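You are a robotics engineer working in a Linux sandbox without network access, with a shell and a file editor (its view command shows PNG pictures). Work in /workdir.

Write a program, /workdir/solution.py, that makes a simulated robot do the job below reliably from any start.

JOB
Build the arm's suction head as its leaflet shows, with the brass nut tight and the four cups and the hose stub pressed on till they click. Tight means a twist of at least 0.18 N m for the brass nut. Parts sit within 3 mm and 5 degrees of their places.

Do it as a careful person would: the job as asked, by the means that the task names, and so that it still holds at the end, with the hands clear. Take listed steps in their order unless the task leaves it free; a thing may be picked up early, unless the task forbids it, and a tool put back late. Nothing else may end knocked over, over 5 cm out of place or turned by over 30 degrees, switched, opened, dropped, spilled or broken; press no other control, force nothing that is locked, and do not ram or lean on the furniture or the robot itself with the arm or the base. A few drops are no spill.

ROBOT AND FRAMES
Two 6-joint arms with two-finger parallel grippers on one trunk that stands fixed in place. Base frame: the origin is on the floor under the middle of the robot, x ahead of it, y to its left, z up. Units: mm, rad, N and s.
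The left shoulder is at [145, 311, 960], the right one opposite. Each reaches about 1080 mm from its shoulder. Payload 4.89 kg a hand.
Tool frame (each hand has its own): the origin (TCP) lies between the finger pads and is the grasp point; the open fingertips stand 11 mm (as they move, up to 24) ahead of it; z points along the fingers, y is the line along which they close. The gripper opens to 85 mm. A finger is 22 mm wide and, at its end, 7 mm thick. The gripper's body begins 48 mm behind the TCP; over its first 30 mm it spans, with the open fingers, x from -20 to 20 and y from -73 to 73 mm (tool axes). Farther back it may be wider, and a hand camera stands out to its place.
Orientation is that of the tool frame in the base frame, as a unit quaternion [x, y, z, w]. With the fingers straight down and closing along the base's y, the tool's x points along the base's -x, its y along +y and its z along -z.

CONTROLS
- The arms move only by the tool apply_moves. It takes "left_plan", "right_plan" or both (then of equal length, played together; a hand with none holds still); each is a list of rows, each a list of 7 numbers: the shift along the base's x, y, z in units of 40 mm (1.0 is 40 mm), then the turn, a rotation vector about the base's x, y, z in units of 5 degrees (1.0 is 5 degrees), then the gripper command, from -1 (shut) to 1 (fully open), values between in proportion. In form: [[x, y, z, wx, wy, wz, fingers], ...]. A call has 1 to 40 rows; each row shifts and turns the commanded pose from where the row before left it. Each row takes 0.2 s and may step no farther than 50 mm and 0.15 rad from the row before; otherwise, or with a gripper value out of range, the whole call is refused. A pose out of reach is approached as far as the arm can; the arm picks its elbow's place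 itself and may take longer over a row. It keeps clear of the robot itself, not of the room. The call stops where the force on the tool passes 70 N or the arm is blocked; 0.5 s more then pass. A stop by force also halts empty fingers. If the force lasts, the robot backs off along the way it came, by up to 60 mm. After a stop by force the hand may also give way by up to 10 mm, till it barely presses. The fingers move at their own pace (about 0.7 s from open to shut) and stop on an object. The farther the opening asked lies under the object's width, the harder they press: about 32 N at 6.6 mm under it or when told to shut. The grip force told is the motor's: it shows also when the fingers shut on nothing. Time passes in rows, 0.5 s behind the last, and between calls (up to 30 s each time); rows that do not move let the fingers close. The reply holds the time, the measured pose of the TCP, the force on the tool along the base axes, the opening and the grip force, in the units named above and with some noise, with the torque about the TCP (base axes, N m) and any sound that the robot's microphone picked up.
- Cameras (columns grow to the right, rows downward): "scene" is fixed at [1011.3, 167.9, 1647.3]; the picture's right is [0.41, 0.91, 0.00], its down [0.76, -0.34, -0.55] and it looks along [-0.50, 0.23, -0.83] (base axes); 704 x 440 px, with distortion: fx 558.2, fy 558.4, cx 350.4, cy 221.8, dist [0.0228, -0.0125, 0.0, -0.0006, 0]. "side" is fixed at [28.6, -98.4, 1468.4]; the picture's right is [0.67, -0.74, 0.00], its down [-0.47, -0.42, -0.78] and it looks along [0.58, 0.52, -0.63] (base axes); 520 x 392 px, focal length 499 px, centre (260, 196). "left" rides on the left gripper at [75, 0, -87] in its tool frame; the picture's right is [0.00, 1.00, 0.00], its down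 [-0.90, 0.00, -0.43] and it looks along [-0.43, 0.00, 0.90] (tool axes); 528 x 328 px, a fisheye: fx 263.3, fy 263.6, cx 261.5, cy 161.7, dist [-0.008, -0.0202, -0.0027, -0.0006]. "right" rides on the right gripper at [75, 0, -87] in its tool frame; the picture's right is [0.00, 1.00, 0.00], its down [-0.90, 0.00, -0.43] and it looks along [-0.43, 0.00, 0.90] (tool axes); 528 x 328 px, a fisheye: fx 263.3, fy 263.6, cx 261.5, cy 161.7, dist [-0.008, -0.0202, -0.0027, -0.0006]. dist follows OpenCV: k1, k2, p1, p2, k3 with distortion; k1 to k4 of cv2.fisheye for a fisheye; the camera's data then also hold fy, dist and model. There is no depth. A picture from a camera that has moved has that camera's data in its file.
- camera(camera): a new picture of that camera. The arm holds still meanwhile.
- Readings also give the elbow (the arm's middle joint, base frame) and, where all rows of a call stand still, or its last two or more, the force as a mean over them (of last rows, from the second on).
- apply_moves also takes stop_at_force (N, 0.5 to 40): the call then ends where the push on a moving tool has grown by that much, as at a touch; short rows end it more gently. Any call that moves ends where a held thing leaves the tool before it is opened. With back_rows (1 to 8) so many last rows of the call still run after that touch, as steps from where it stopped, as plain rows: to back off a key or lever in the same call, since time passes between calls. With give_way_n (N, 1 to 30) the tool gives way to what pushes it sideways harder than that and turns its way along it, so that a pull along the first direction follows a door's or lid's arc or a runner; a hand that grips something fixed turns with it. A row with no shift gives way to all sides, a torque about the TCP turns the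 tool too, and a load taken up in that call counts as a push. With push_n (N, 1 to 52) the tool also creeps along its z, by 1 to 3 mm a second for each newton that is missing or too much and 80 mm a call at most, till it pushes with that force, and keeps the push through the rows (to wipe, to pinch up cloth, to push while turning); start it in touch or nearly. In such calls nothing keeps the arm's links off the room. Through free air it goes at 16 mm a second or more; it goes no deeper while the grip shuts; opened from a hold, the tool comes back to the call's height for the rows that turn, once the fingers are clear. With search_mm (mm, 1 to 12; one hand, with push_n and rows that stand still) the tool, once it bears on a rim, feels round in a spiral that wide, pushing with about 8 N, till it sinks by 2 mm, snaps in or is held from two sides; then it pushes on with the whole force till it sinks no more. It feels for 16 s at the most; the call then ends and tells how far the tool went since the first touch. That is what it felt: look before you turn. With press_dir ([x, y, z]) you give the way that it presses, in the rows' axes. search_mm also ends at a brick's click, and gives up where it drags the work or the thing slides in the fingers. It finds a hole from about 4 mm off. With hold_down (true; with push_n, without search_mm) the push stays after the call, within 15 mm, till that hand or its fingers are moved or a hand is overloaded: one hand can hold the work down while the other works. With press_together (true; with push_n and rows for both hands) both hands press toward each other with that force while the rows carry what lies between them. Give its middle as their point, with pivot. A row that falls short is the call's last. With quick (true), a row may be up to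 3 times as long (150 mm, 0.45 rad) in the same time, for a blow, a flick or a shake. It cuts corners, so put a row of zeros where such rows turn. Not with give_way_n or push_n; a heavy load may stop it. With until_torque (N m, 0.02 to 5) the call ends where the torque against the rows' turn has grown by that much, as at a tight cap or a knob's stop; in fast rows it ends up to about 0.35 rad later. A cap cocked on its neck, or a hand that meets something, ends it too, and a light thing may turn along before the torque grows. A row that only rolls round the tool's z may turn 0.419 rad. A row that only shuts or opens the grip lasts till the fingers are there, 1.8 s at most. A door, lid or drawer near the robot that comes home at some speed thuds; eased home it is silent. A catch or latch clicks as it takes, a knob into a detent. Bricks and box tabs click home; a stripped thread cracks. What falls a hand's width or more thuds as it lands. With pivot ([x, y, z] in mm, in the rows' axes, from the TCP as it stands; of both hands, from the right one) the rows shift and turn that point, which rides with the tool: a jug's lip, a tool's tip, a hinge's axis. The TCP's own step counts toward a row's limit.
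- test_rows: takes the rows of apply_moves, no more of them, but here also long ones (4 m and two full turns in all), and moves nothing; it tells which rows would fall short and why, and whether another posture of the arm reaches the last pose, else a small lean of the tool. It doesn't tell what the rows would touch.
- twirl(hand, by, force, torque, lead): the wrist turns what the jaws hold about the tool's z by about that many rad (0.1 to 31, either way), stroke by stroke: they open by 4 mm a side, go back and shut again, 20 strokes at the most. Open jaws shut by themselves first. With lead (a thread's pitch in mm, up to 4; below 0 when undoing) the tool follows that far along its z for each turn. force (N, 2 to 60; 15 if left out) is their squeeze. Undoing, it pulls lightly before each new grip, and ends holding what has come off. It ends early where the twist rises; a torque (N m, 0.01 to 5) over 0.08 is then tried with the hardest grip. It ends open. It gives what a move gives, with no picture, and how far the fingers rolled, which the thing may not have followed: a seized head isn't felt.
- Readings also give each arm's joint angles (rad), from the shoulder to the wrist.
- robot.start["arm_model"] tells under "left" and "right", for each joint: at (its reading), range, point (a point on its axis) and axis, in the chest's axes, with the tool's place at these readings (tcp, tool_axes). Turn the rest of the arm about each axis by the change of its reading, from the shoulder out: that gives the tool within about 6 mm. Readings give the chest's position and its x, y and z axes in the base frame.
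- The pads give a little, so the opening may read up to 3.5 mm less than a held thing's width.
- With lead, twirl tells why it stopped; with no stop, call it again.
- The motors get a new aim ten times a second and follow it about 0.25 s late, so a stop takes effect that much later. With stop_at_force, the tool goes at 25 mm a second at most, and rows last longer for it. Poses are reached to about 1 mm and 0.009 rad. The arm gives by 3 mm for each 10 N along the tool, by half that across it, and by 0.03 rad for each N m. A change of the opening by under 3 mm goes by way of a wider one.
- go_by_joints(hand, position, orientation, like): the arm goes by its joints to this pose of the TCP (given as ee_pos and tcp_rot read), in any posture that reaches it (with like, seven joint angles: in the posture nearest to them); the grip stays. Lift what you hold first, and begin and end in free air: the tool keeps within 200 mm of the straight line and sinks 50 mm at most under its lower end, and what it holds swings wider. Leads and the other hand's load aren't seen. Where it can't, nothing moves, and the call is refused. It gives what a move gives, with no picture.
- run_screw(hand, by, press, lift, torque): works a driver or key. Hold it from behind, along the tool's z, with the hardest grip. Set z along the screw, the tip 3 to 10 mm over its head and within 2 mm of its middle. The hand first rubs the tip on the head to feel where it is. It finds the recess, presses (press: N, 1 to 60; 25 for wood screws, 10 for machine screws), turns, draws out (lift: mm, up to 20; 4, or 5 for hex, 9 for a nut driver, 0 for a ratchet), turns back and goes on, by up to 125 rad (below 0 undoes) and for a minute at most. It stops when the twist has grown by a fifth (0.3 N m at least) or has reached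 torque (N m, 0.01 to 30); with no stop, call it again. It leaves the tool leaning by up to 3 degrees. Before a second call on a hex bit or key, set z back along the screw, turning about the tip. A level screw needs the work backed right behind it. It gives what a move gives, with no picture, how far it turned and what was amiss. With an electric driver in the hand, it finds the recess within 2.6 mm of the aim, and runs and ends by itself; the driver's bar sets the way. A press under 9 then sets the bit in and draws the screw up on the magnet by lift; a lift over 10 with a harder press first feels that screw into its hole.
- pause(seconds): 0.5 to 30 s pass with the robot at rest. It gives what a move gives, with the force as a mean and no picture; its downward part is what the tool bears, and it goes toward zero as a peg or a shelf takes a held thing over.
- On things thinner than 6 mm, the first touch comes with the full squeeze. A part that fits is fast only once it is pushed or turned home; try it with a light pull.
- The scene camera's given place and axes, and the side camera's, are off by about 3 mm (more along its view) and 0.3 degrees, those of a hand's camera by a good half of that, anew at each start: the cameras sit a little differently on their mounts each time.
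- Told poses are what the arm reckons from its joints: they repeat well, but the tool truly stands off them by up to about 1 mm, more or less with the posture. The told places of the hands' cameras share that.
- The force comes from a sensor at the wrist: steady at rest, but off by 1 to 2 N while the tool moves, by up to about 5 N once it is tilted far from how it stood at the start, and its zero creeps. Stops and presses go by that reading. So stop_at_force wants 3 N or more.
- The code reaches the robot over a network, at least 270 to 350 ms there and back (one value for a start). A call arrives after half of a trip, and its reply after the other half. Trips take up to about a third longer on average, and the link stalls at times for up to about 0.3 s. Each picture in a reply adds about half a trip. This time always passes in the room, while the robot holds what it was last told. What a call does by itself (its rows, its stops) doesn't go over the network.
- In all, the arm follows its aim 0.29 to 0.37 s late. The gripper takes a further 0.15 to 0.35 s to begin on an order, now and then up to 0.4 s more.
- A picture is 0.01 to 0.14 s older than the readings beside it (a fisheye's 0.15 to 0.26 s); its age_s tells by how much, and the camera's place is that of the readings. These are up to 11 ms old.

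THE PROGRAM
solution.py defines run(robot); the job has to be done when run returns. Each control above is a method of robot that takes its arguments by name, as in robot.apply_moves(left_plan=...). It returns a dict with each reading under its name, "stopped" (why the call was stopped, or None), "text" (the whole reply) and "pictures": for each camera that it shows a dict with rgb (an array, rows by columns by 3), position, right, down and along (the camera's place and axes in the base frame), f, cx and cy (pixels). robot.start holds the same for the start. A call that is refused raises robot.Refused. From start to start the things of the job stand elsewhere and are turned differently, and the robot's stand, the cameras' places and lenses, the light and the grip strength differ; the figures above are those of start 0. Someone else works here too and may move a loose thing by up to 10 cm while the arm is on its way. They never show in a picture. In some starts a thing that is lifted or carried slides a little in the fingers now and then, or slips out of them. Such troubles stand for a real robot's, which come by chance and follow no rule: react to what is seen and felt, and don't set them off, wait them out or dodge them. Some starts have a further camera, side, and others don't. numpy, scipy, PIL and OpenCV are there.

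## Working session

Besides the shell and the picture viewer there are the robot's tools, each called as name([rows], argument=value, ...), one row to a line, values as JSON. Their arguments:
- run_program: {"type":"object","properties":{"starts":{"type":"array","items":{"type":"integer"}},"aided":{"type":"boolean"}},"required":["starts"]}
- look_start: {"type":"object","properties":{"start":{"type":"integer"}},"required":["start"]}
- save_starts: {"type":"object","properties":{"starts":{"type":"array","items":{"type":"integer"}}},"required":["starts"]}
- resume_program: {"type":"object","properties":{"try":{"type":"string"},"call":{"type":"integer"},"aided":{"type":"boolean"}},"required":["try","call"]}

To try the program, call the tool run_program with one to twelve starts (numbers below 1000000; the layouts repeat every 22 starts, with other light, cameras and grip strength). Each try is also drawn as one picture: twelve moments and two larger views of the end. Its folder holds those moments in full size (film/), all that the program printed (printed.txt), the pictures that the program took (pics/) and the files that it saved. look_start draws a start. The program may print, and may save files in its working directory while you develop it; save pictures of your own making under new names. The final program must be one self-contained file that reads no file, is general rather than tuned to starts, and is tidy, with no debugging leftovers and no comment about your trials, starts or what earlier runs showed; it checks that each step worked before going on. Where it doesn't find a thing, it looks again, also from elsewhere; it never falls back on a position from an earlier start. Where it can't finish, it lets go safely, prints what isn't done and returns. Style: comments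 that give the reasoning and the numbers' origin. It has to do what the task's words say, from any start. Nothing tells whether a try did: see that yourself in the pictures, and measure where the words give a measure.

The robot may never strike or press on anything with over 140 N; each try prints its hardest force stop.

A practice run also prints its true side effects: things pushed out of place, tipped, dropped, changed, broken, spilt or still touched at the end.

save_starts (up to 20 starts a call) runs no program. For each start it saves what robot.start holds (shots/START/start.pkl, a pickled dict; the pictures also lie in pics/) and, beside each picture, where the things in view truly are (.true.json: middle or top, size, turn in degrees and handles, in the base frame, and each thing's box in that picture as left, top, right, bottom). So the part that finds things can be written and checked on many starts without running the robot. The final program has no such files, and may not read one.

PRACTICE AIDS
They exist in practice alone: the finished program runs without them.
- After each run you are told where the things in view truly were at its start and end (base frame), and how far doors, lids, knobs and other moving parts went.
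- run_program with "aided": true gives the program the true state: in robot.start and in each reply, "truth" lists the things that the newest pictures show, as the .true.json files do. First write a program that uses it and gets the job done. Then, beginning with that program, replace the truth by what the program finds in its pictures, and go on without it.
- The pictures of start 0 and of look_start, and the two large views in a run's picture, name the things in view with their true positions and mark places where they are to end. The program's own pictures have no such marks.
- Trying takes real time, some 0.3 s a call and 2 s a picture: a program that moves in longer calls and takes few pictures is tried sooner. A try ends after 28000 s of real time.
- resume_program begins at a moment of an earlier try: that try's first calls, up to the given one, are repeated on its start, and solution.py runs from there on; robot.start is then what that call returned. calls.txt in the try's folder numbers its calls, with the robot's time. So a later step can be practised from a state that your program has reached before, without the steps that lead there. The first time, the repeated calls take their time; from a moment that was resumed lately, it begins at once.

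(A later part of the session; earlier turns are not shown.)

```bash
cd /workdir && ls && wc -l src/*.py dev/*.py && cat dev/mk.sh && cat src/1_shapes.py
```

```text
dev
pics
runs
shots
solution.py
src
src_v1
start0
   209 src/1_shapes.py
   178 src/2_fit.py
   224 src/3_find.py
   122 src/4_arm.py
   469 src/5_job.py
    14 dev/aided.py
     3 dev/build.py
    27 dev/col.py
    17 dev/dbg.py
    43 dev/debug.py
    39 dev/explib.py
    30 dev/geo.py
    28 dev/grip.py
    15 dev/hist.py
    72 dev/meas.py
    74 dev/mock.py
    30 dev/nut2.py
    11 dev/off.py
    18 dev/ov.py
    31 dev/plan.py
    18 dev/reach.py
    11 dev/sheet.py
    10 dev/show.py
    24 dev/slide.py
    16 dev/t1.py
    27 dev/t2.py
    26 dev/t3.py
    10 dev/tb.py
    51 dev/test1.py
    22 dev/test2.py
    20 dev/test3.py
    21 dev/test4.py
    60 dev/test5.py
    28 dev/tfind.py
    29 dev/tlib.py
    19 dev/tlib2.py
    15 dev/truth.py
  2061 total
cd /workdir; python dev/build.py src/1_shapes.py src/2_fit.py src/3_find.py src/4_arm.py src/5_job.py dev/debug.py "$@"; python -m pyflakes solution.py 2>/dev/null | head
from itertools import chain

import cv2
import numpy as np
from scipy.spatial.transform import Rotation

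UP = np.array([0.0, 0.0, 1.0])
BENCH = 740.0


class Trouble(Exception):
    """A step did not work out."""


def spin(vector):
    return Rotation.from_rotvec(vector).as_matrix()


def wrap(angle, period=2 * np.pi):
    return (angle + period / 2) % period - period / 2


def flat(angle):
    return np.array([np.cos(angle), np.sin(angle), 0.0])


class Pose:
    """A rigid placement: origin p and axes R (as columns)."""

    def __init__(self, p=(0, 0, 0), R=np.eye(3)):
        self.p, self.R = np.array(p, float), np.array(R, float)

    @staticmethod
    def upright(x, y, z=BENCH, yaw=0.0):
        return Pose((x, y, z), spin(yaw * UP))

    def __matmul__(self, other):
        return Pose(self.out(other.p), self.R @ other.R)

    def inverse(self):
        return Pose(-self.p @ self.R, self.R.T)

    def out(self, points):
        return np.asarray(points) @ self.R.T + self.p

    def into(self, points):
        return (np.asarray(points) - self.p) @ self.R

    def shifted(self, shift):
        return Pose(self.p + shift, self.R)

    def nudged(self, step):
        """Shifted by step[:3] and turned about its own origin by step[3:], both in the outer axes."""
        return Pose(self.p + step[:3], spin(step[3:]) @ self.R)

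    @property
    def yaw(self):
        return np.arctan2(self.R[1, 0], self.R[0, 0])

    @property
    def tilt(self):
        return np.arccos(np.clip(self.R[2, 2], -1, 1))


def tube(radius, z0, z1, bore=0.0, at=(0, 0)):
    return np.array([*at, (z0 + z1) / 2]), np.array([radius, radius, (z1 - z0) / 2]), bore


def box(x0, x1, y0, y1, z0, z1):
    lo, hi = np.array([x0, y0, z0], float), np.array([x1, y1, z1], float)
    return (lo + hi) / 2, abs(hi - lo) / 2, None


def edge(points, sides, face, crease, tone):
    """Rows of: point, normal of the wall, face (+1 top, -1 bottom), crease, tone."""
    return np.column_stack([points, sides, np.tile([face, crease, tone], (len(points), 1))])


def rim(radius, z, face=1, crease=True, tone=0, at=(0, 0)):
    """A circular edge; a negative radius makes it the mouth of a bore."""
    count = int(np.clip(4 * abs(radius), 14, 72))
    ring = np.array([flat(a) for a in np.linspace(0, 2 * np.pi, count, endpoint=False)])
    return edge(np.array([*at, z]) + abs(radius) * ring, np.sign(radius) * ring, face, crease, tone)


def outline(x0, x1, y0, y1, z, face=1, crease=True, tone=0):
    """The four edges of a level rectangle."""
    corners = np.array([[x0, y0, z], [x1, y0, z], [x1, y1, z], [x0, y1, z]], float)
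    rows = []
    for a, b in zip(corners, np.roll(corners, -1, axis=0)):
        length = np.linalg.norm(b - a)
        points = a + np.outer(np.arange(2, length - 1, 2.5), (b - a) / length)
        rows.append(edge(points, np.tile(np.cross(b - a, UP) / length, (len(points), 1)), face, crease, tone))
    return np.vstack(rows)


class Shape:
    """Solids, which tell what hides or touches what, and the edges that show in a picture."""

    def __init__(self, solids, edges=()):
        self.solids = solids
        self.edges = np.vstack([np.zeros((0, 9)), *edges])
        beside = self.edges[:, :3] + 0.5 * self.edges[:, 3:6] - 0.5 * np.outer(self.edges[:, 6], UP)
        self.edges = self.edges[self.distance(beside) > 0]
        self.height = max(middle[2] + half[2] for middle, half, _ in solids)

    def distance(self, points):
        """About how far points (own frame) lie outside the shape; below zero inside."""
        nearest = np.full(points.shape[:-1], np.inf)
        for middle, half, bore in self.solids:
            d = abs(points - middle)
            if bore is None:
                across = np.maximum(d[..., 0] - half[0], d[..., 1] - half[1])
            else:
                radius = np.hypot(d[..., 0], d[..., 1])
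                across = np.maximum(radius - half[0], bore - radius) if bore else radius - half[0]
            nearest = np.minimum(nearest, np.maximum(across, d[..., 2] - half[2]))
        return nearest


class Part(Shape):
    def __init__(self, name, solids, edges, paint, width, tips, aside=0.0, play=8.0, mouth=94.0, seat=0.0, fold=0):
        super().__init__(solids, edges)
        self.name, self.paint, self.width, self.tips, self.aside = name, paint, width, tips, aside
        self.play, self.mouth, self.seat, self.fold = play, mouth, seat, fold
        self.turns = Stack.turns[:len(Stack.turns) // fold] if fold in (1, 4) else [0.0]
        grid = np.mgrid[-75:76:3, -75:76:3, self.height:0:-4].reshape(3, -1).T
        self.skin = grid[abs(self.distance(grid) + 1) <= 2]
        self.radius = np.hypot(*self.skin[:, :2].T).max()


class Stack:
    """Parts that move as one. members are (part, pose in the stack's frame)."""
    turns = np.radians(np.arange(0, 360, 6))

    def __init__(self, pose):
        self.pose, self.members, self.edges = pose, [], np.zeros((0, 9))

    def add(self, part, pose):
        pose = self.pose.inverse() @ pose
        self.members.append((part, pose))
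        if part is not SEAL:
            rows = part.edges
            self.edges = np.vstack([self.edges, np.hstack([pose.out(rows[:, :3]), rows[:, 3:6] @ pose.R.T, rows[:, 6:]])])

    def parts(self):
        return [(part, self.pose @ pose) for part, pose in self.members]

    def distance(self, points):
        return np.min([part.distance(pose.into(points)) for part, pose in self.members], axis=0)


SPIGOT = (58.0, 0.0)
PINS = [43.0 * flat(k * np.pi / 2)[:2] for k in range(4)]
BOLTS = [37.0 * flat((k + 0.5) * np.pi / 2)[:2] for k in range(4)]

BODY = Part('head body',
            [tube(45, 0, 9.5), box(40, 72, -14, 14, 0, 9.5), tube(28, 0, 30, 22), tube(24.5, 0, 37, 22),
             tube(3.9, 0, 94), tube(6, 0, 20, at=SPIGOT)],
            [rim(44.9, 9.1, crease=False, tone=-1), rim(44.8, 0.8, -1, False, -1),
             outline(40, 72, -14, 14, 9.1, 1, False, -1),
             rim(6, 19.6, tone=1, at=SPIGOT), *[rim(3.25, 11.7, tone=1, at=bolt) for bolt in BOLTS]],
            {5: 'black', 25: 'black'}, width=8, tips=45, fold=1)
STUB = Part('hose stub', [tube(13, 0, 14, 6.2), tube(10, 0, 49, 7)],
            [rim(10.05, 49.2), rim(-7.05, 49.2, tone=1), rim(12.8, 0, -1, False, -1)],
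            {6: 'black', 42: 'grey'}, width=20, tips=27, mouth=20, seat=10)
IMPELLER = Part('impeller', [tube(20, 0, 14, 4.2), tube(8, 0, 28, 4.2)],
                [rim(7.95, 28), rim(-4.1, 28.2, tone=1)],
                {5: 'yellow', 22: 'yellow'}, width=16, tips=17, play=4, seat=10)
SEAL = Part('seal ring', [tube(29.2, 0, 8, 25)],
            [rim(29.15, 7.7), rim(-25, 7.2), rim(29.2, 0, -1, False)],
            {4: 'orange'}, width=4.2, tips=2.5, aside=26.9, mouth=37, seat=30)
FILTER = Part('pleated filter', [tube(20, 0, 24, 4.2)],
              [rim(19.85, 24.1), rim(-4.2, 23.6, tone=1), rim(19.8, 0.3, -1, False, -1)],
              {5: 'grey', 22: 'grey'}, width=40, tips=8, seat=38)
COVER = Part('filter cover', [tube(28, 0, 28, 4.2)],
             [rim(27.9, 27.9), rim(-4.1, 28, tone=1), rim(27.85, 0, -1, False)],
             {5: 'grey', 26: 'grey'}, width=56, tips=8, seat=38)
CROSS = Part('nozzle cross',
             [box(-53, 53, -9, 9, 0, 8), box(-9, 9, -53, 53, 0, 8), tube(17, 0, 8, 4.2), tube(12, 0, 19.6, 4.2),
              *[tube(3, 0, 17, at=pin) for pin in PINS]],
             [rim(11.9, 19.6), rim(-4.1, 19.6, tone=1), rim(17, 8),
              outline(-53, 53, -9, 9, 8), outline(-9, 9, -53, 53, 8)],
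             {5: 'grey'}, width=24, tips=10, seat=66, fold=4)
LIGHT = Part('light ring', [tube(25, 0, 10.6, 12.3)],
             [rim(24.85, 10.6), rim(-12.3, 10.6), rim(24.9, 0.3, -1, False)],
             {5: 'blue'}, width=50, tips=2, mouth=86, seat=74, fold=12)
NUT = Part('brass nut', [tube(14, 0, 14, 4.2)],
           [rim(14.05, 14.1), rim(-4.2, 14.1, tone=1), rim(13.85, 0, -1, False)],
           {5: 'yellow', 13: 'yellow'}, width=28, tips=6, seat=86)
CUP = Part('suction cup', [tube(9.4, 0, 26, 2.8), tube(11, 26, 29, 9)],
           [rim(11, 28.9), rim(-2.8, 25, tone=1), rim(9.35, 0, -1, False, -1)],
           {5: 'teal', 22: 'teal'}, width=19, tips=9, mouth=83, seat=74)


def tip_reach(opening):
    """How far the fingertips stand ahead of the TCP: felt on the bench at these openings."""
    return np.interp(opening, [0, 20, 28, 40, 50, 59, 70, 85], [24.2, 24.3, 23.9, 22.8, 21.1, 19.3, 16.6, 11])


def hand_shape(opening, *more):
    """The gripper in the tool frame, with more solids if given."""
    y, tip = opening / 2, tip_reach(opening)
    solids = [box(-20, 20, -73, 73, -78, -48), tube(42, -240, -78), *more]
    for side in (-1, 1):
        solids += [box(-11, 11, side * y, side * (y + 7.5), tip - 22, tip),
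                   box(-14, 14, side * y, side * (y + 16), tip - 40, tip - 22),
                   box(-20, 20, side * y, side * min(y + 42, 73), -48, tip - 40)]
    return Shape(solids)
```

```bash
cd /workdir && cat src/2_fit.py
```

```text
# ---------------------------------------------------------------- seeing

class View:
    """A picture and the camera that took it. mount is the error of the camera's told pose."""

    def __init__(self, picture, mount=np.zeros(6)):
        self.lens = picture
        self.rgb = picture['rgb'].astype(np.float32)
        u, _, vt = np.linalg.svd(np.column_stack([picture[k] for k in ('right', 'down', 'along')]))
        self.told = Pose(picture['position'], u @ vt)
        self.mount = mount
        self.hidden_by = []

    def camera(self, mount=None):
        return self.told @ Pose().nudged(self.mount if mount is None else mount)

    def project(self, points, mount=None):
        lens = self.lens
        x, y, z = np.moveaxis(self.camera(mount).into(points), -1, 0)
        k = np.append(lens.get('dist', []), np.zeros(5))
        if lens.get('model') == 'fisheye':
            r = np.hypot(x, y) + 1e-9
            t = np.minimum(np.arctan2(r, z), 1.4)
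            scale = t * np.polyval([k[3], k[2], k[1], k[0], 1], t * t) / r
            x, y = x * scale, y * scale
        else:
            x, y = x / np.maximum(z, 1), y / np.maximum(z, 1)
            r2 = np.minimum(x * x + y * y, 1.5)
            scale = np.polyval([k[4], k[1], k[0], 1], r2)
            x, y = (x * scale + 2 * k[2] * x * y + k[3] * (r2 + 2 * x * x),
                    y * scale + 2 * k[3] * x * y + k[2] * (r2 + 2 * y * y))
        return np.stack([lens['f'] * x + lens['cx'], lens.get('fy', lens['f']) * y + lens['cy']], -1)

    def in_frame(self, pixels, margin=3):
        size = np.array(self.rgb.shape[1::-1])
        return np.all((pixels > margin) & (pixels < size - 1 - margin), axis=-1)

    def sees(self, points, shapes, margin):
        """Which points have a free line of sight past shapes, a list of (shape, pose)."""
        sight = self.camera().p - points
        sight /= np.linalg.norm(sight, axis=1, keepdims=True)
        steps = np.r_[1:20:1.5, 20:110:3]
        marched = points[:, None] + steps[None, :, None] * sight[:, None]
        free = np.ones(len(points), bool)
        for shape, pose in shapes:
            free &= np.all(shape.distance(pose.into(marched)) > np.minimum(margin, 0.1 * steps - 0.3), axis=1)
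        return free


def visible_edges(view, shape, pose, others):
    """The rows of shape.edges that should show as an edge in this view."""
    rows = shape.edges
    points = pose.out(rows[:, :3])
    sight = pose.into(view.camera().p) - rows[:, :3]
    sight /= np.linalg.norm(sight, axis=1, keepdims=True)
    wall, face = np.sum(sight * rows[:, 3:6], axis=1), sight[:, 2] * rows[:, 6]
    shows = np.where(face > 0, (rows[:, 7] > 0) | (wall < 0), wall > 0.15) & view.in_frame(view.project(points))
    rows, points = rows[shows], points[shows]
    return rows[view.sees(points, [(shape, pose)], 0.3) & view.sees(points, others + view.hidden_by, 1.2)]


class Trace:
    """How strong an edge the picture has at each offset across each expected edge point."""
    STEP = 0.25

    def __init__(self, view, rows, pose, reach):
        self.view, self.points = view, rows[:, :3]
        self.pixels = view.project(pose.out(self.points))
        along = view.project(pose.out(self.points + 0.1 * np.cross(UP, rows[:, 3:6]))) - self.pixels
        along /= np.linalg.norm(along, axis=1, keepdims=True)
        self.normals = along[:, ::-1] * [1, -1]
        outward = view.project(pose.out(self.points + 0.1 * rows[:, 3:6])) - self.pixels
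        self.normals *= np.sign(np.sum(outward * self.normals, axis=1))[:, None]
        offsets = np.arange(-reach - 3, reach + 3.01, self.STEP)
        line = self.pixels[:, None] + offsets[None, :, None] * self.normals[:, None]
        profile = 0
        for aside in (-1, 0, 1):
            at = (line + aside * along[:, None]).astype(np.float32)
            profile = profile + cv2.remap(view.rgb, at[..., 0], at[..., 1], cv2.INTER_CUBIC,
                                          borderMode=cv2.BORDER_REPLICATE) / 3
        drop = profile[:, :-8] - profile[:, 8:]
        self.offsets = offsets[4:-4]
        self.strength = np.linalg.norm(drop, axis=2) * (drop.sum(axis=2) * rows[:, 8:9] >= 0)

    def support(self, shifts):
        """Summed edge evidence if the whole outline lay shifted by so many pixels."""
        index = np.rint((self.normals @ shifts.T - self.offsets[0]) / self.STEP).astype(int)
        found = np.take_along_axis(self.strength, np.clip(index, 0, len(self.offsets) - 1), axis=1)
        return np.sum(found / (found + 25), axis=0)

    def peaks(self, reach):
        """Sub-pixel place of the strongest edge near each point, and whether there is one."""
        s = self.strength
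        crest = (s >= np.roll(s, 1, axis=1)) & (s >= np.roll(s, -1, axis=1)) & (abs(self.offsets) <= reach)
        weighted = np.sqrt(s) * crest * np.exp(-0.5 * (self.offsets / reach) ** 2)
        best = np.argmax(weighted, axis=1)
        top = s[np.arange(len(s)), best] * (weighted.max(axis=1) > 0)
        near = abs(self.offsets - self.offsets[best][:, None]) <= 1.5
        weights = np.clip(s - 0.65 * top[:, None], 0, None) * near + 1e-9 * near
        offsets = weights @ self.offsets / weights.sum(axis=1)
        return self.pixels + offsets[:, None] * self.normals, top > 9


STANDING = np.array([30, 30, 1e-3, 1e-6, 1e-6, 0.3])
ROUGH = np.array([30, 30, 4, 1e-6, 1e-6, 0.3])
MOUNT_SPREAD = np.array([1.5, 1.5, 2.5, 0.003, 0.003, 0.003])


class Fit:
    """Fits a shape's edges to pictures. spread tells how far the guess may be off (x, y, z, turns)."""

    def __init__(self, views, shape, guess, spread=STANDING, others=(), reach=4.0, calibrate=False):
        others, mount = list(others), views[0].mount
        origin = np.append(np.zeros(6), mount if calibrate else [])
        spread = np.append(spread, MOUNT_SPREAD if calibrate else [])
        state = origin.copy()
        self.pose, self.mount, self.share, self.count, self.error = guess, mount, 0.0, 0, np.full(6, np.inf)
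        edges = [(view, visible_edges(view, shape, guess, others)) for view in views]
        edges = [(view, rows) for view, rows in edges if len(rows)]
        if sum(len(rows) for _, rows in edges) < 12:
            return
        starts = [guess.shifted([*self.slide(view, rows, guess, reach), 0]) for view, rows in edges]
        state[:3] = starts[0].p - guess.p
        for band in (3.0, 2.0, 1.5, 1.2):
            if band == 2.0:
                edges = [(view, visible_edges(view, shape, self.pose, others)) for view, _ in edges]
                edges = [(view, rows) for view, rows in edges if len(rows)]
                if not edges:
                    return
            traces = [Trace(view, rows, start, band) for (view, rows), start in zip(edges, starts)]
            peaks = [trace.peaks(band) for trace in traces]
            found = np.concatenate([ok for _, ok in peaks])

            def misses(s):
                pose, m = guess.nudged(s[:6]), s[6:] if calibrate else None
                return np.concatenate([np.sum((t.view.project(pose.out(t.points), m) - at) * t.normals, axis=1)
                                       for t, (at, _) in zip(traces, peaks)])

            small = np.tile([1e-3] * 3 + [1e-5] * 3, 2)
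            miss = misses(state)
            slope = np.column_stack([(misses(state + h * e) - miss) / h for h, e in zip(small, np.eye(len(state)))])
            step = np.zeros(len(state))
            for _ in range(5):
                # Neighbouring edge points err alike, so each counts as good to about 1 px only.
                weights = found / (1 + ((miss + slope @ step) / (0.3 * band)) ** 2)
                normal = (slope.T * weights) @ slope + np.diag(spread ** -2.0)
                step = -np.linalg.solve(normal, slope.T @ (weights * miss) + state / spread ** 2)
            state += step
            self.pose = guess.nudged(state[:6])
            starts = [self.pose] * len(views)
            if calibrate:
                self.mount = state[6:].copy()
                for view in views:
                    view.mount = self.mount
        self.count = len(found)
        self.share = np.mean(found & (abs(miss + slope @ step) < 0.7))
        self.error = np.sqrt(np.diag(np.linalg.inv(normal)))[:6]

    @property
    def good(self):
        return self.share > 0.5 and self.count >= 20

    @property
    def weight(self):
        return self.share * np.sqrt(self.count)

    @staticmethod
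    def slide(view, rows, guess, reach):
        """The level shift, up to reach mm, at which the outline finds the most edge."""
        middle = guess.out(rows[:, :3].mean(axis=0))
        per_mm = view.project(middle + np.eye(3)[:2]) - view.project(middle)
        scale = np.linalg.norm(per_mm, axis=1).max()
        ticks = np.linspace(-reach, reach, 2 * int(reach * scale / 0.7) + 1)
        shifts = np.stack(np.meshgrid(ticks, ticks), -1).reshape(-1, 2)
        support = Trace(view, rows, guess, np.ceil(1.42 * reach * scale)).support(shifts @ per_mm)
        return shifts[np.argmax(support * (1 - 0.05 * np.sum(shifts ** 2, axis=1) / reach ** 2))]
```

```bash
cd /workdir && cat src/3_find.py
```

```text
CELL = 2.0


def ramp(values, nothing, full):
    return np.clip((values - nothing) / (full - nothing), 0, 1)


def level_grid(middle, reach):
    ticks = np.arange(-reach, reach, CELL)
    return np.stack(np.meshgrid(middle[0] + ticks, middle[1] + ticks, indexing='ij'), -1)


def colours(view):
    """For each colour of the kit, and for the bench's wood, how well each pixel matches it (0 to 1)."""
    logs = np.log(cv2.GaussianBlur(view.rgb, (0, 0), 0.6) + 4)
    tones = np.dstack([logs.mean(axis=2), logs[..., 0] - logs[..., 1], logs[..., 2] - logs[..., 1]])
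    counts, reds, blues = np.histogram2d(*tones[tones[..., 0] > 4][:, 1:].T, 50, [(-0.1, 0.4), (-0.55, -0.05)])
    counts = cv2.GaussianBlur(counts, (0, 0), 1.5)
    i, j = np.nonzero((counts >= cv2.dilate(counts, np.ones((5, 5)))) & (counts >= 0.2 * counts.max()))
    wood = min(np.column_stack([reds[i], blues[j]]) + 0.005, key=lambda tint: tint @ [0.8, 1])
    bare = np.float32(np.all(abs(tones[..., 1:] - wood) < 0.05, axis=2) & (tones[..., 0] > 3.8))[..., None]
    local = cv2.blur(np.dstack([tones * bare, bare]), (81, 81)) + 0.02 * np.array([4.7, *wood, 1])
    light, red, blue = np.moveaxis(tones - local[..., :3] / local[..., 3:], 2, 0)
    lit = ramp(light, -1.3, -0.9)
    return {'bench': lit * ramp(abs(red), 0.1, 0.06) * ramp(blue, 0.11, 0.07) * ramp(blue, -0.22, -0.14),
            'black': 1 - lit,
            'grey': lit * ramp(blue, 0.05, 0.12) * ramp(blue, 0.42, 0.32) * ramp(red, -0.35, -0.22) * ramp(red, 0.04, -0.02),
            'teal': ramp(red, -0.3, -0.6),
            'blue': ramp(blue, 0.3, 0.5) * ramp(red, -0.7, -0.5),
            'yellow': ramp(blue, -0.15, -0.35) * ramp(red, 0.36, 0.26),
            'orange': lit * ramp(red, 0.1, 0.28)}


def silhouettes(view, shapes):
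    """The pixels that these parts cover, and a few more all round."""
    mask = np.zeros(view.rgb.shape[:2], np.uint8)
    for part, pose in shapes:
        cv2.fillConvexPoly(mask, cv2.convexHull(np.int32(view.project(pose.out(part.skin)))), 1)
    return cv2.dilate(mask, np.ones((9, 9))) > 0


class Survey:
    """A picture's colours, laid out on level planes over a square of the bench."""

    def __init__(self, view, middle, reach, ignore=()):
        self.view, self.grid, self.lookups = view, level_grid(middle, reach), {}
        covered = silhouettes(view, ignore)
        self.colours = {name: np.where(covered, name == 'bench', match) for name, match in colours(view).items()}

    def plane(self, image, height):
        if height not in self.lookups:
            points = np.dstack([self.grid, np.full(self.grid.shape[:2], BENCH + height)])
            self.lookups[height] = np.float32(self.view.project(points))
        return cv2.remap(np.float32(image), self.lookups[height], None, cv2.INTER_LINEAR)

    def candidates(self, part, count, within=True):
        """What looks like the part standing on the bench, as (score, pose), the best first."""
        def mean_over(plane, mask):
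            return cv2.filter2D(plane, -1, np.float32(mask / mask.sum()), borderType=cv2.BORDER_CONSTANT).clip(0)

        around = np.maximum(*[self.plane(self.colours['bench'], height) for height in (0, part.height)])
        slices = [(self.plane(self.colours[colour], height), height) for height, colour in part.paint.items()]
        patch = np.stack(np.mgrid[-40:41, -40:41, 0:1], -1)[:, :, 0] * CELL
        best, yaws = np.zeros((2, *self.grid.shape[:2]))
        for yaw in part.turns:
            points = patch @ spin(yaw * UP)
            score = mean_over(around, abs(part.distance(points + 4 * UP) - 6) < 2)
            for plane, height in slices:
                score *= mean_over(plane, part.distance(points + height * UP) < -0.5) ** (1 / len(slices))
            yaws[score > best] = yaw
            best = np.maximum(best, score)
        found, best = [], best * within
        for _ in range(count):
            at = np.unravel_index(best.argmax(), best.shape)
            found.append((best[at], Pose.upright(*self.grid[at], yaw=yaws[at])))
            best[np.linalg.norm(self.grid - self.grid[at], axis=2) < part.radius + 12] = 0
        return found


def locate(view, shape, guess, others, reach, turns=(0.0,)):
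    """Fits a standing shape near a guess, starting from each of these turns. Its height is left free, as a
    camera that sits a little off along its view sees everything too large or too small; it is then slid
    along the line of sight to where it stands."""
    fit = max((Fit([view], shape, guess @ Pose.upright(0, 0, 0, turn), ROUGH, others, reach) for turn in turns),
              key=lambda f: f.weight)
    fit = Fit([view], shape, fit.pose, ROUGH, others, reach=2)
    sight = fit.pose.out(shape.edges[:, :3].mean(axis=0)) - view.camera().p
    fit.pose = fit.pose.shifted(sight * (guess.p[2] - fit.pose.p[2]) / sight[2])
    return fit


def with_lamps(view, pose):
    """The light ring's pose, turned so that its x points at one of the twelve white lamps."""
    angles = np.linspace(0, 2 * np.pi, 144, endpoint=False)
    pixels = np.float32(view.project(pose.p + [19 * flat(a) + LIGHT.height * UP for a in angles]))
    red = cv2.remap(view.rgb[..., 0], pixels[None], None, cv2.INTER_LINEAR)[0]
    return Pose.upright(*pose.p, np.angle(red @ np.exp(12j * angles)) / 12)


class Thing:
    def __init__(self, part, pose, brought=False):
        self.part, self.pose, self.brought = part, pose, brought


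class Bench:
    """What is known of the bench: where it is bare, where the loose parts stand, and the head so far."""
    MIDDLE, REACH = (620, 100), 700

    def __init__(self):
        self.loose, self.mistaken, self.stacks = [], [], []
        self.grid = level_grid(self.MIDDLE, self.REACH)
        self.bare, self.pale = np.zeros((2, *self.grid.shape[:2]), np.float32)
        self.safe, self.likely = self.bare > 0, self.bare >= 0

    def head(self):
        return [member for stack in self.stacks for member in stack.parts()]

    def standing(self, but=None):
        return [(thing.part, thing.pose) for thing in self.loose if thing is not but] + self.head()

    def survey(self, view, wanted):
        """Finds the wanted parts in a picture of the whole bench: the surest first, one to a place."""
        survey = Survey(view, self.MIDDLE, self.REACH, self.head())
        found = [(score, part, pose) for part in set(wanted) for score, pose in survey.candidates(part, 8, self.likely)]
        wanted, self.loose = list(wanted), []
        for score, part, pose in sorted(found, key=lambda f: -f[0]):
            taken = [thing.pose.p for thing in self.loose] + [p for other, p in self.mistaken if other is part]
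            if part in wanted and score > 0.35 and all(np.linalg.norm(pose.p - p) > 35 for p in taken):
                wanted.remove(part)
                self.loose.append(Thing(part, pose))

    def map(self, view):
        """Adds a picture to the map of bare wood; what is not bare in any picture counts as clutter."""
        survey = Survey(view, self.MIDDLE, self.REACH, self.standing())
        self.bare = np.maximum(self.bare, cv2.blur(survey.plane(survey.colours['bench'], 0), (3, 3)))
        self.pale = np.maximum(self.pale, cv2.blur(survey.plane(survey.colours['grey'], 0), (25, 25)))
        _, labels, stats, _ = cv2.connectedComponentsWithStats(
            cv2.morphologyEx(np.uint8(self.bare > 0.5), cv2.MORPH_OPEN, np.ones((5, 5))))
        top = np.uint8(labels == 1 + stats[1:, cv2.CC_STAT_AREA].argmax())
        self.margin = CELL * cv2.distanceTransform(top, cv2.DIST_L2, 5)
        depth = CELL * cv2.distanceTransform(1 - top, cv2.DIST_L2, 5)
        heights = np.minimum(2.5 * depth, np.where(self.pale > 0.25, 265, 30))
        points = np.dstack([self.grid, BENCH + heights])[::4, ::4]
        self.clutter = points[(depth[::4, ::4] > 2) & (depth[::4, ::4] < 200)]

    def obstacles(self, near, but=None):
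        points = np.vstack([self.clutter, *[pose.out(part.skin) for part, pose in self.standing(but)]])
        return points[np.hypot(*(points - near)[:, :2].T) < 400]

    def free_spot(self, part, near, limits):
        """A bare spot for a part near a place, within limits, a list of (arm, farthest)."""
        grid, room = self.grid[::4, ::4], self.margin[::4, ::4]
        for other, pose in self.standing():
            room = np.minimum(room, np.linalg.norm(grid - pose.p[:2], axis=2) - other.radius - 40 * (other is BODY))
        rating = np.minimum(room - part.radius, 45) - 0.06 * np.linalg.norm(grid - near[:2], axis=2)
        rating[(room < min(part.radius + 8, 62)) | ~self.safe[::4, ::4]] = -np.inf
        for arm, farthest in limits:
            distance = np.linalg.norm(grid - arm.shoulder[:2], axis=2)
            rating[(distance > farthest) | (distance < 380)] = -np.inf
        if rating.max() == -np.inf:
            raise Trouble(f'there is no free spot for the {part.name}')
        return np.append(grid[np.unravel_index(rating.argmax(), rating.shape)], BENCH)

    def mark_safe(self):
        """Walls in shade can look like wood, so things are set down only within the patch that the kit lay on."""
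        cells = [(thing.pose.p[:2] - self.grid[0, 0])[::-1] / CELL for thing in self.loose if thing.part is not STUB]
        patch = cv2.fillConvexPoly(np.uint8(self.safe), cv2.convexHull(np.int32(cells)), 1)
        outside = CELL * cv2.distanceTransform(1 - patch, cv2.DIST_L2, 5)
        self.safe, self.likely = outside < 14, outside < 260

    def shun(self, spot):
        self.safe &= np.linalg.norm(self.grid - spot[:2], axis=2) > 50

    def recognise(self, view, thing):
        """Measures a loose part in a close picture; it may have been moved by a hand's width."""
        part, guess = thing.part, thing.pose.p
        found = Survey(view, guess, 170, self.head()).candidates(part, 4)
        for score, pose in sorted(found, key=lambda f: np.linalg.norm(f[1].p - guess) / 300 - f[0]):
            others = [(o, p) for o, p in self.standing(thing) if np.linalg.norm(p.p - pose.p) > 25]
            fit = score > 0.3 and locate(view, part, pose, others, 18 if part is BODY else 6, part.turns)
            note('seen', part.name, score, fit)
            if fit and fit.good:
                thing.pose = with_lamps(view, fit.pose) if part is LIGHT else fit.pose
                self.loose = [t for t in self.loose if t is thing or np.linalg.norm(t.pose.p - thing.pose.p) > 25]
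                return True
        return False

    def fit_on(self, part, pose):
        """Notes a part as fitted. The cross can turn on the body, so it begins a stack of its own."""
        if part in (BODY, CROSS):
            self.stacks.append(Stack(Pose.upright(*pose.p[:2], BENCH, pose.yaw)))
        self.stacks[-1].add(part, pose)

    def move_head(self, top):
        motion = top @ self.stacks[-1].pose.inverse()
        for stack in self.stacks:
            stack.pose = motion @ stack.pose

    def follow_head(self, view, held=()):
        """Measures the head, by its upper stack, where it was last seen."""
        top = self.stacks[-1]
        fit = Fit([view], top, top.pose, others=held, reach=4)
        note('head', fit)
        if fit.good:
            self.move_head(fit.pose)
        return fit.good

    def find_head(self, view, held=()):
        """Measures the head when it may have been shifted or turned, and each stack's own turn."""
        base, top = self.stacks[0], self.stacks[-1]
        for guess in [top.pose] + [pose for _, pose in Survey(view, top.pose.p, 170).candidates(BODY, 3)]:
            fit = locate(view, top, guess, held, 22, top.turns)
            note('find head', guess.p, fit)
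            if not fit.good:
                continue
            self.move_head(fit.pose)
            if base is not top:
                fit = locate(view, base, base.pose, [*top.parts(), *held], 2, base.turns)
                note('base', fit)
                base.pose = Pose.upright(*top.pose.p, fit.pose.yaw) if fit.good else base.pose
            return fit.good
        return False
```

```bash
cd /workdir && cat src/4_arm.py && cat dev/debug.py dev/build.py dev/off.py dev/nut2.py
```

```text
# ---------------------------------------------------------------- moving

DOWN = np.diag([1.0, -1.0, -1.0])
CAMERA = Pose((75, 0, -87.8), spin([0, -0.4456, 0]) @ spin([0, 0, np.pi / 2]))
CAMERA_CASE = box(40, 100, -26, 26, -130, -70)
STILL = np.zeros(6)


def tool(p, yaw, lean=0.0):
    """Fingers down with the camera on the side of yaw, then leant so that the camera comes on top."""
    return Pose(p, spin(yaw * UP) @ spin([0, -lean, 0]) @ DOWN)


class Arm:
    UPPER_AND_FORE, ASIDE, AHEAD, HAND = 817.0, 134.0, 100.0, 242.0
    LAST_JOINT = 2.95

    def __init__(self, robot, name):
        self.robot, self.name = robot, name
        self.side = 1 if name == 'left' else -1
        self.shoulder = np.add(robot.start['chest position'], robot.start['arm_model'][name]['point'][0])
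        self.offset, self.mount = np.zeros(3), np.zeros(6)
        self.asked, self.sunk, self.clicked = 85.0, 0.0, False
        self.read(robot.start)

    def read(self, reply):
        self.reply = reply
        self.told = Pose(reply[f'{self.name}_ee_pos'], Rotation.from_quat(reply[f'{self.name}_tcp_rot']).as_matrix())
        self.opening = reply[f'{self.name}_width']
        self.force = np.array(reply[f'{self.name}_contact_force'])
        self.twist = reply[f'{self.name}_ft_torque'][2]
        self.last_joint = self.side * reply[f'{self.name}_joint angles'][-1]
        self.clicked |= 'snap' in reply['text']

    @property
    def pose(self):
        return self.told.shifted(self.offset)

    def distance(self, p):
        return np.hypot(*(p - self.shoulder)[:2])

    def posture(self, pose):
        """For a tool pose: the bearing of the arm's plane, the last joint's angle, the length of arm
        to spare, and the middles of the wrist's three housings."""
        wrist = pose.out([0, 0, -self.HAND]) - self.shoulder
        heading = np.arctan2(wrist[1], wrist[0]) + self.side * np.arcsin(min(self.ASIDE / np.hypot(*wrist[:2]), 1))
        across = flat(heading + np.pi / 2)
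        ahead = np.cross(pose.R[:, 2], across)
        ahead /= np.linalg.norm(ahead)
        corner = wrist - self.AHEAD * ahead
        return (heading, np.arctan2(-ahead @ pose.R[:, 1], -ahead @ pose.R[:, 0]),
                self.UPPER_AND_FORE - np.hypot(corner @ flat(heading), corner[2]),
                self.shoulder + [wrist, corner, corner + self.side * self.ASIDE * across])

    def easy_yaw(self, p):
        """The tool's yaw over a place with the last joint in the middle of its range."""
        return self.posture(tool(p, 0))[0] + np.pi

    def within_reach(self, pose):
        """The pose, drawn in towards the shoulder as far as it has to be."""
        while self.posture(pose)[2] < 8:
            pose = pose.shifted(5 * (self.shoulder - pose.p) * [1, 1, 0] / self.distance(pose.p))
        return pose

    def rows(self, start, goal, step):
        """A straight way, turning in the sense that keeps the last joint off its stops."""
        turn = sum(self.posture(goal)[:2]) - sum(self.posture(start)[:2])
        turn += wrap(goal.yaw - start.yaw - turn)
        tip = Rotation.from_matrix(start.R.T @ spin(-turn * UP) @ goal.R).as_rotvec()
        count = int(np.ceil(max(np.linalg.norm(goal.p - start.p) / step,
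                                np.hypot(turn, np.linalg.norm(tip)) / 0.14, 1)))
        axes = [spin(t * turn * UP) @ start.R @ spin(t * tip) for t in np.linspace(0, 1, count + 1)]
        return [[*(goal.p - start.p) / count / 40, *Rotation.from_matrix(b @ a.T).as_rotvec(degrees=True) / 5]
                for a, b in zip(axes, axes[1:])]

    def play(self, rows, **options):
        """Runs rows, 40 to a call, and returns why they were stopped, if they were."""
        plan = [[*map(float, row), self.asked / 42.5 - 1] for row in rows]
        for first in range(0, len(plan), 40):
            self.read(self.robot.apply_moves(**{f'{self.name}_plan': plan[first:first + 40]}, **options))
            if self.reply['stopped']:
                self.sunk = 0.0
                return self.reply['stopped']
        if 'push_n' in options:
            self.sunk = 0.385 * options['push_n']
        return None

    def way(self, goals, step):
        poses = [self.pose.shifted(self.sunk * self.pose.R[:, 2]), *goals]
        self.sunk = 0.0
        return [row for a, b in zip(poses, poses[1:]) for row in self.rows(a, b, step)]

    def go(self, *goals, step=45.0, settle=0):
        """Through free air; settle adds rows of rest, so that a picture taken next is sharp and true."""
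        stopped = self.play(self.way(goals, step) + [STILL] * settle)
        if stopped:
            raise Trouble(f'the {self.name} arm was stopped ({stopped})')

    def feel(self, shift, force=6.0):
        """Moves slowly until the tool meets something, and tells whether it did."""
        return bool(self.play(self.way([self.pose.shifted(shift)], 8.0), stop_at_force=force))

    def push(self, force, **options):
        return self.play([STILL] * 3, push_n=force, **options)

    def rolling(self, by, pace=0.41):
        """Rows that turn the tool about its own z, clockwise from above."""
        count = max(int(np.ceil(abs(by) / pace)), 1)
        return [[0, 0, 0, *self.told.R[:, 2] * np.degrees(by / count) / 5]] * count

    def grip(self, opening):
        self.asked = float(np.clip(opening, 0, 85))
        self.play([STILL] * 2)

    def look(self):
        view = View(self.robot.camera(camera=self.name)['pictures'][self.name], self.mount)
        view.tool = view.told @ CAMERA.inverse()
        view.hidden_by = [(hand_shape(self.opening), view.tool)]
        self.offset = view.tool.p - self.told.p
        return view


import pickle, traceback
SHOTS, CALLS, LOG = [], [0], []
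def note(*a):
    LOG.append('    ' + ' '.join(str(round(float(x), 2) if isinstance(x, (float, np.floating)) else x) for x in a))
_print = print
def print(*a):
    note('PRINT', *a); _print(*a)
Fit.__repr__ = lambda self: (f'{self.pose.p.round(2)} yaw {np.degrees(self.pose.yaw):.1f} tilt {np.degrees(self.pose.tilt):.1f} share {self.share:.2f}/{self.count}')
class Spy:
    def __init__(self, robot):
        self.robot, self.start, self.Refused = robot, robot.start, robot.Refused
    def apply_moves(self, **k):
        r = self.robot.apply_moves(**k); CALLS[0] += 1
        n = 'left' if 'left_plan' in k else 'right'
        extra = ' '.join(l.split('; the commanded')[0][:200] for l in r['text'].split('\n') if not l.startswith(('left', 'right', 'chest', 't:', 'truth')))
        o = {a: b for a, b in k.items() if 'plan' not in a}
        y = np.degrees(Pose(R=Rotation.from_quat(r[n + '_tcp_rot']).as_matrix()).yaw)
        LOG.append(f"#{CALLS[0]} t={r['t']:.0f} {n[0]} n={len(k[n + '_plan'])} {o or ''} p={r[n + '_ee_pos']} y={y:.0f} F={r[n + '_contact_force']} T={r[n+'_ft_torque'][2]} w={r[n + '_width']} {extra}")
        return r
    def camera(self, camera):
        r = self.robot.camera(camera=camera); CALLS[0] += 1
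        arm = {a.name: a for a in (JOB[0].builder, JOB[0].helper)}.get(camera)
        T = r.get('truth') or []
        T = T['things'] if isinstance(T, dict) else T
        SHOTS.append(dict(r['pictures'][camera], tag=f'#{CALLS[0]}', cam=camera, width=arm and arm.opening, mount=arm.mount if arm else np.zeros(6), truth=T))
        near = [f"{o['name']} {o['centre']} {o['yaw']}" for o in T if arm and np.hypot(*(np.array(o['centre']) - arm.told.p)[:2]) < 32 and JOB[0].load and o['name'] == JOB[0].load.part.name]
        LOG.append(f'#{CALLS[0]} shot {len(SHOTS) - 1} {camera} {near or ""}')
        return r
JOB = []
_init = Job.__init__
def init(self, robot):
    JOB.append(self); _init(self, robot)
Job.__init__ = init
_run = run
def run(robot):
    try:
        _run(Spy(robot))
    except Exception:
        LOG.append(traceback.format_exc()); _print(LOG[-1])
    open('log.txt', 'w').write('\n'.join(LOG) + '\n')
    pickle.dump(SHOTS, open('shots.pkl', 'wb'))
import sys,glob
files=sys.argv[1:]
open('/workdir/solution.py','w').write(''.join(open('/workdir/'+f).read() for f in files))
import pickle,time,sys
exec(open('/workdir/solution.py').read())
note=lambda *a:_print('     ',*a)
PARTS={p.name:p for p in (BODY,STUB,IMPELLER,SEAL,FILTER,COVER,CROSS,LIGHT,NUT,CUP)}
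def shots(run): return pickle.load(open(f'/workdir/runs/{run}/shots.pkl','rb'))
def mkview(s,mount=None):
    v=View(s,s['mount'] if mount is None else mount); v.tool=v.told@CAMERA.inverse(); v.hidden_by=[(hand_shape(s['width']),v.tool)]; return v
def tpose(o):
    part=PARTS[o['name']]; y=np.radians(o['yaw']); p=np.array(o['centre'][:2])-(13.5*flat(y)[:2] if part is BODY else 0)
    return part,Pose.upright(*p,o['foot_top_z'][0],y)
def things(s): return [tpose(o) for o in s['truth'] if o['name'] in PARTS]

def run(robot):
    robot.start.setdefault('arm_model', {'left': {'point': [[60, 420, 0]]}, 'right': {'point': [[60, -420, 0]]}})
    arm = Arm(robot, 'right'); arm.asked = 37; out = []
    def truth(tag):
        T = robot.camera(camera='right')['truth']; T = T['things'] if isinstance(T, dict) else T
        out.append(tag + ' ' + ' '.join(f"{o['name'][-5:]} {o['yaw']:.0f}" for o in T if o['name'] in ('head body', 'brass nut', 'light ring', 'nozzle cross')))
    def regrip(z, joint, to=0):
        arm.grip(37); arm.play(arm.way([arm.pose.shifted((z - arm.pose.p[2]) * UP)], 45) + arm.rolling(arm.last_joint - joint)); arm.grip(to)
    def steps(push, n, by):
        row = ''; j = arm.last_joint
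        for _ in range(n):
            arm.play(arm.rolling(by, 0.04), push_n=push)
            row += f' | {j - arm.last_joint:.2f} T{arm.twist:.2f} F{arm.force[2]:.0f} z{arm.pose.p[2] - 850:.1f} w{arm.opening}' + (' ' + arm.reply['text'].split('heard')[1][:20] if 'heard' in arm.reply['text'] else '')
        out.append(row)
    truth('start'); j0 = arm.last_joint
    def twist(push, T, joint, z=856.5):
        regrip(z, joint); w = arm.opening; arm.push(push); F, z1, T0 = arm.force[2], arm.pose.p[2], arm.twist; j = arm.last_joint
        r = arm.play(arm.rolling(0.32, 0.04), push_n=push, until_torque=T)
        out.append(f'push {push} T {T} j {np.degrees(joint - j0):.0f} w {w} F {F} T0 {T0} z {z1 - z:.1f} -> {str(r)[:17]} turned {np.degrees(j - arm.last_joint):.1f} z {arm.pose.p[2] - z:.1f} T {arm.twist} F {arm.force[2]} w {arm.opening}')
        truth('   ')
    twist(11.5, 0.22, j0 + np.pi / 2)
    twist(11.5, 0.22, arm.last_joint)
    twist(11.5, 0.25, arm.last_joint)
    twist(11.5, 0.28, arm.last_joint)
    j0 = arm.last_joint; row = ''
    for k in range(10):
        regrip(856.5, j0 + np.radians(5 * k)); row += f' {np.degrees(arm.last_joint - j0):.0f}:{arm.opening}'
    out.append(row); truth('scan')
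    _print('\n'.join(out))
```

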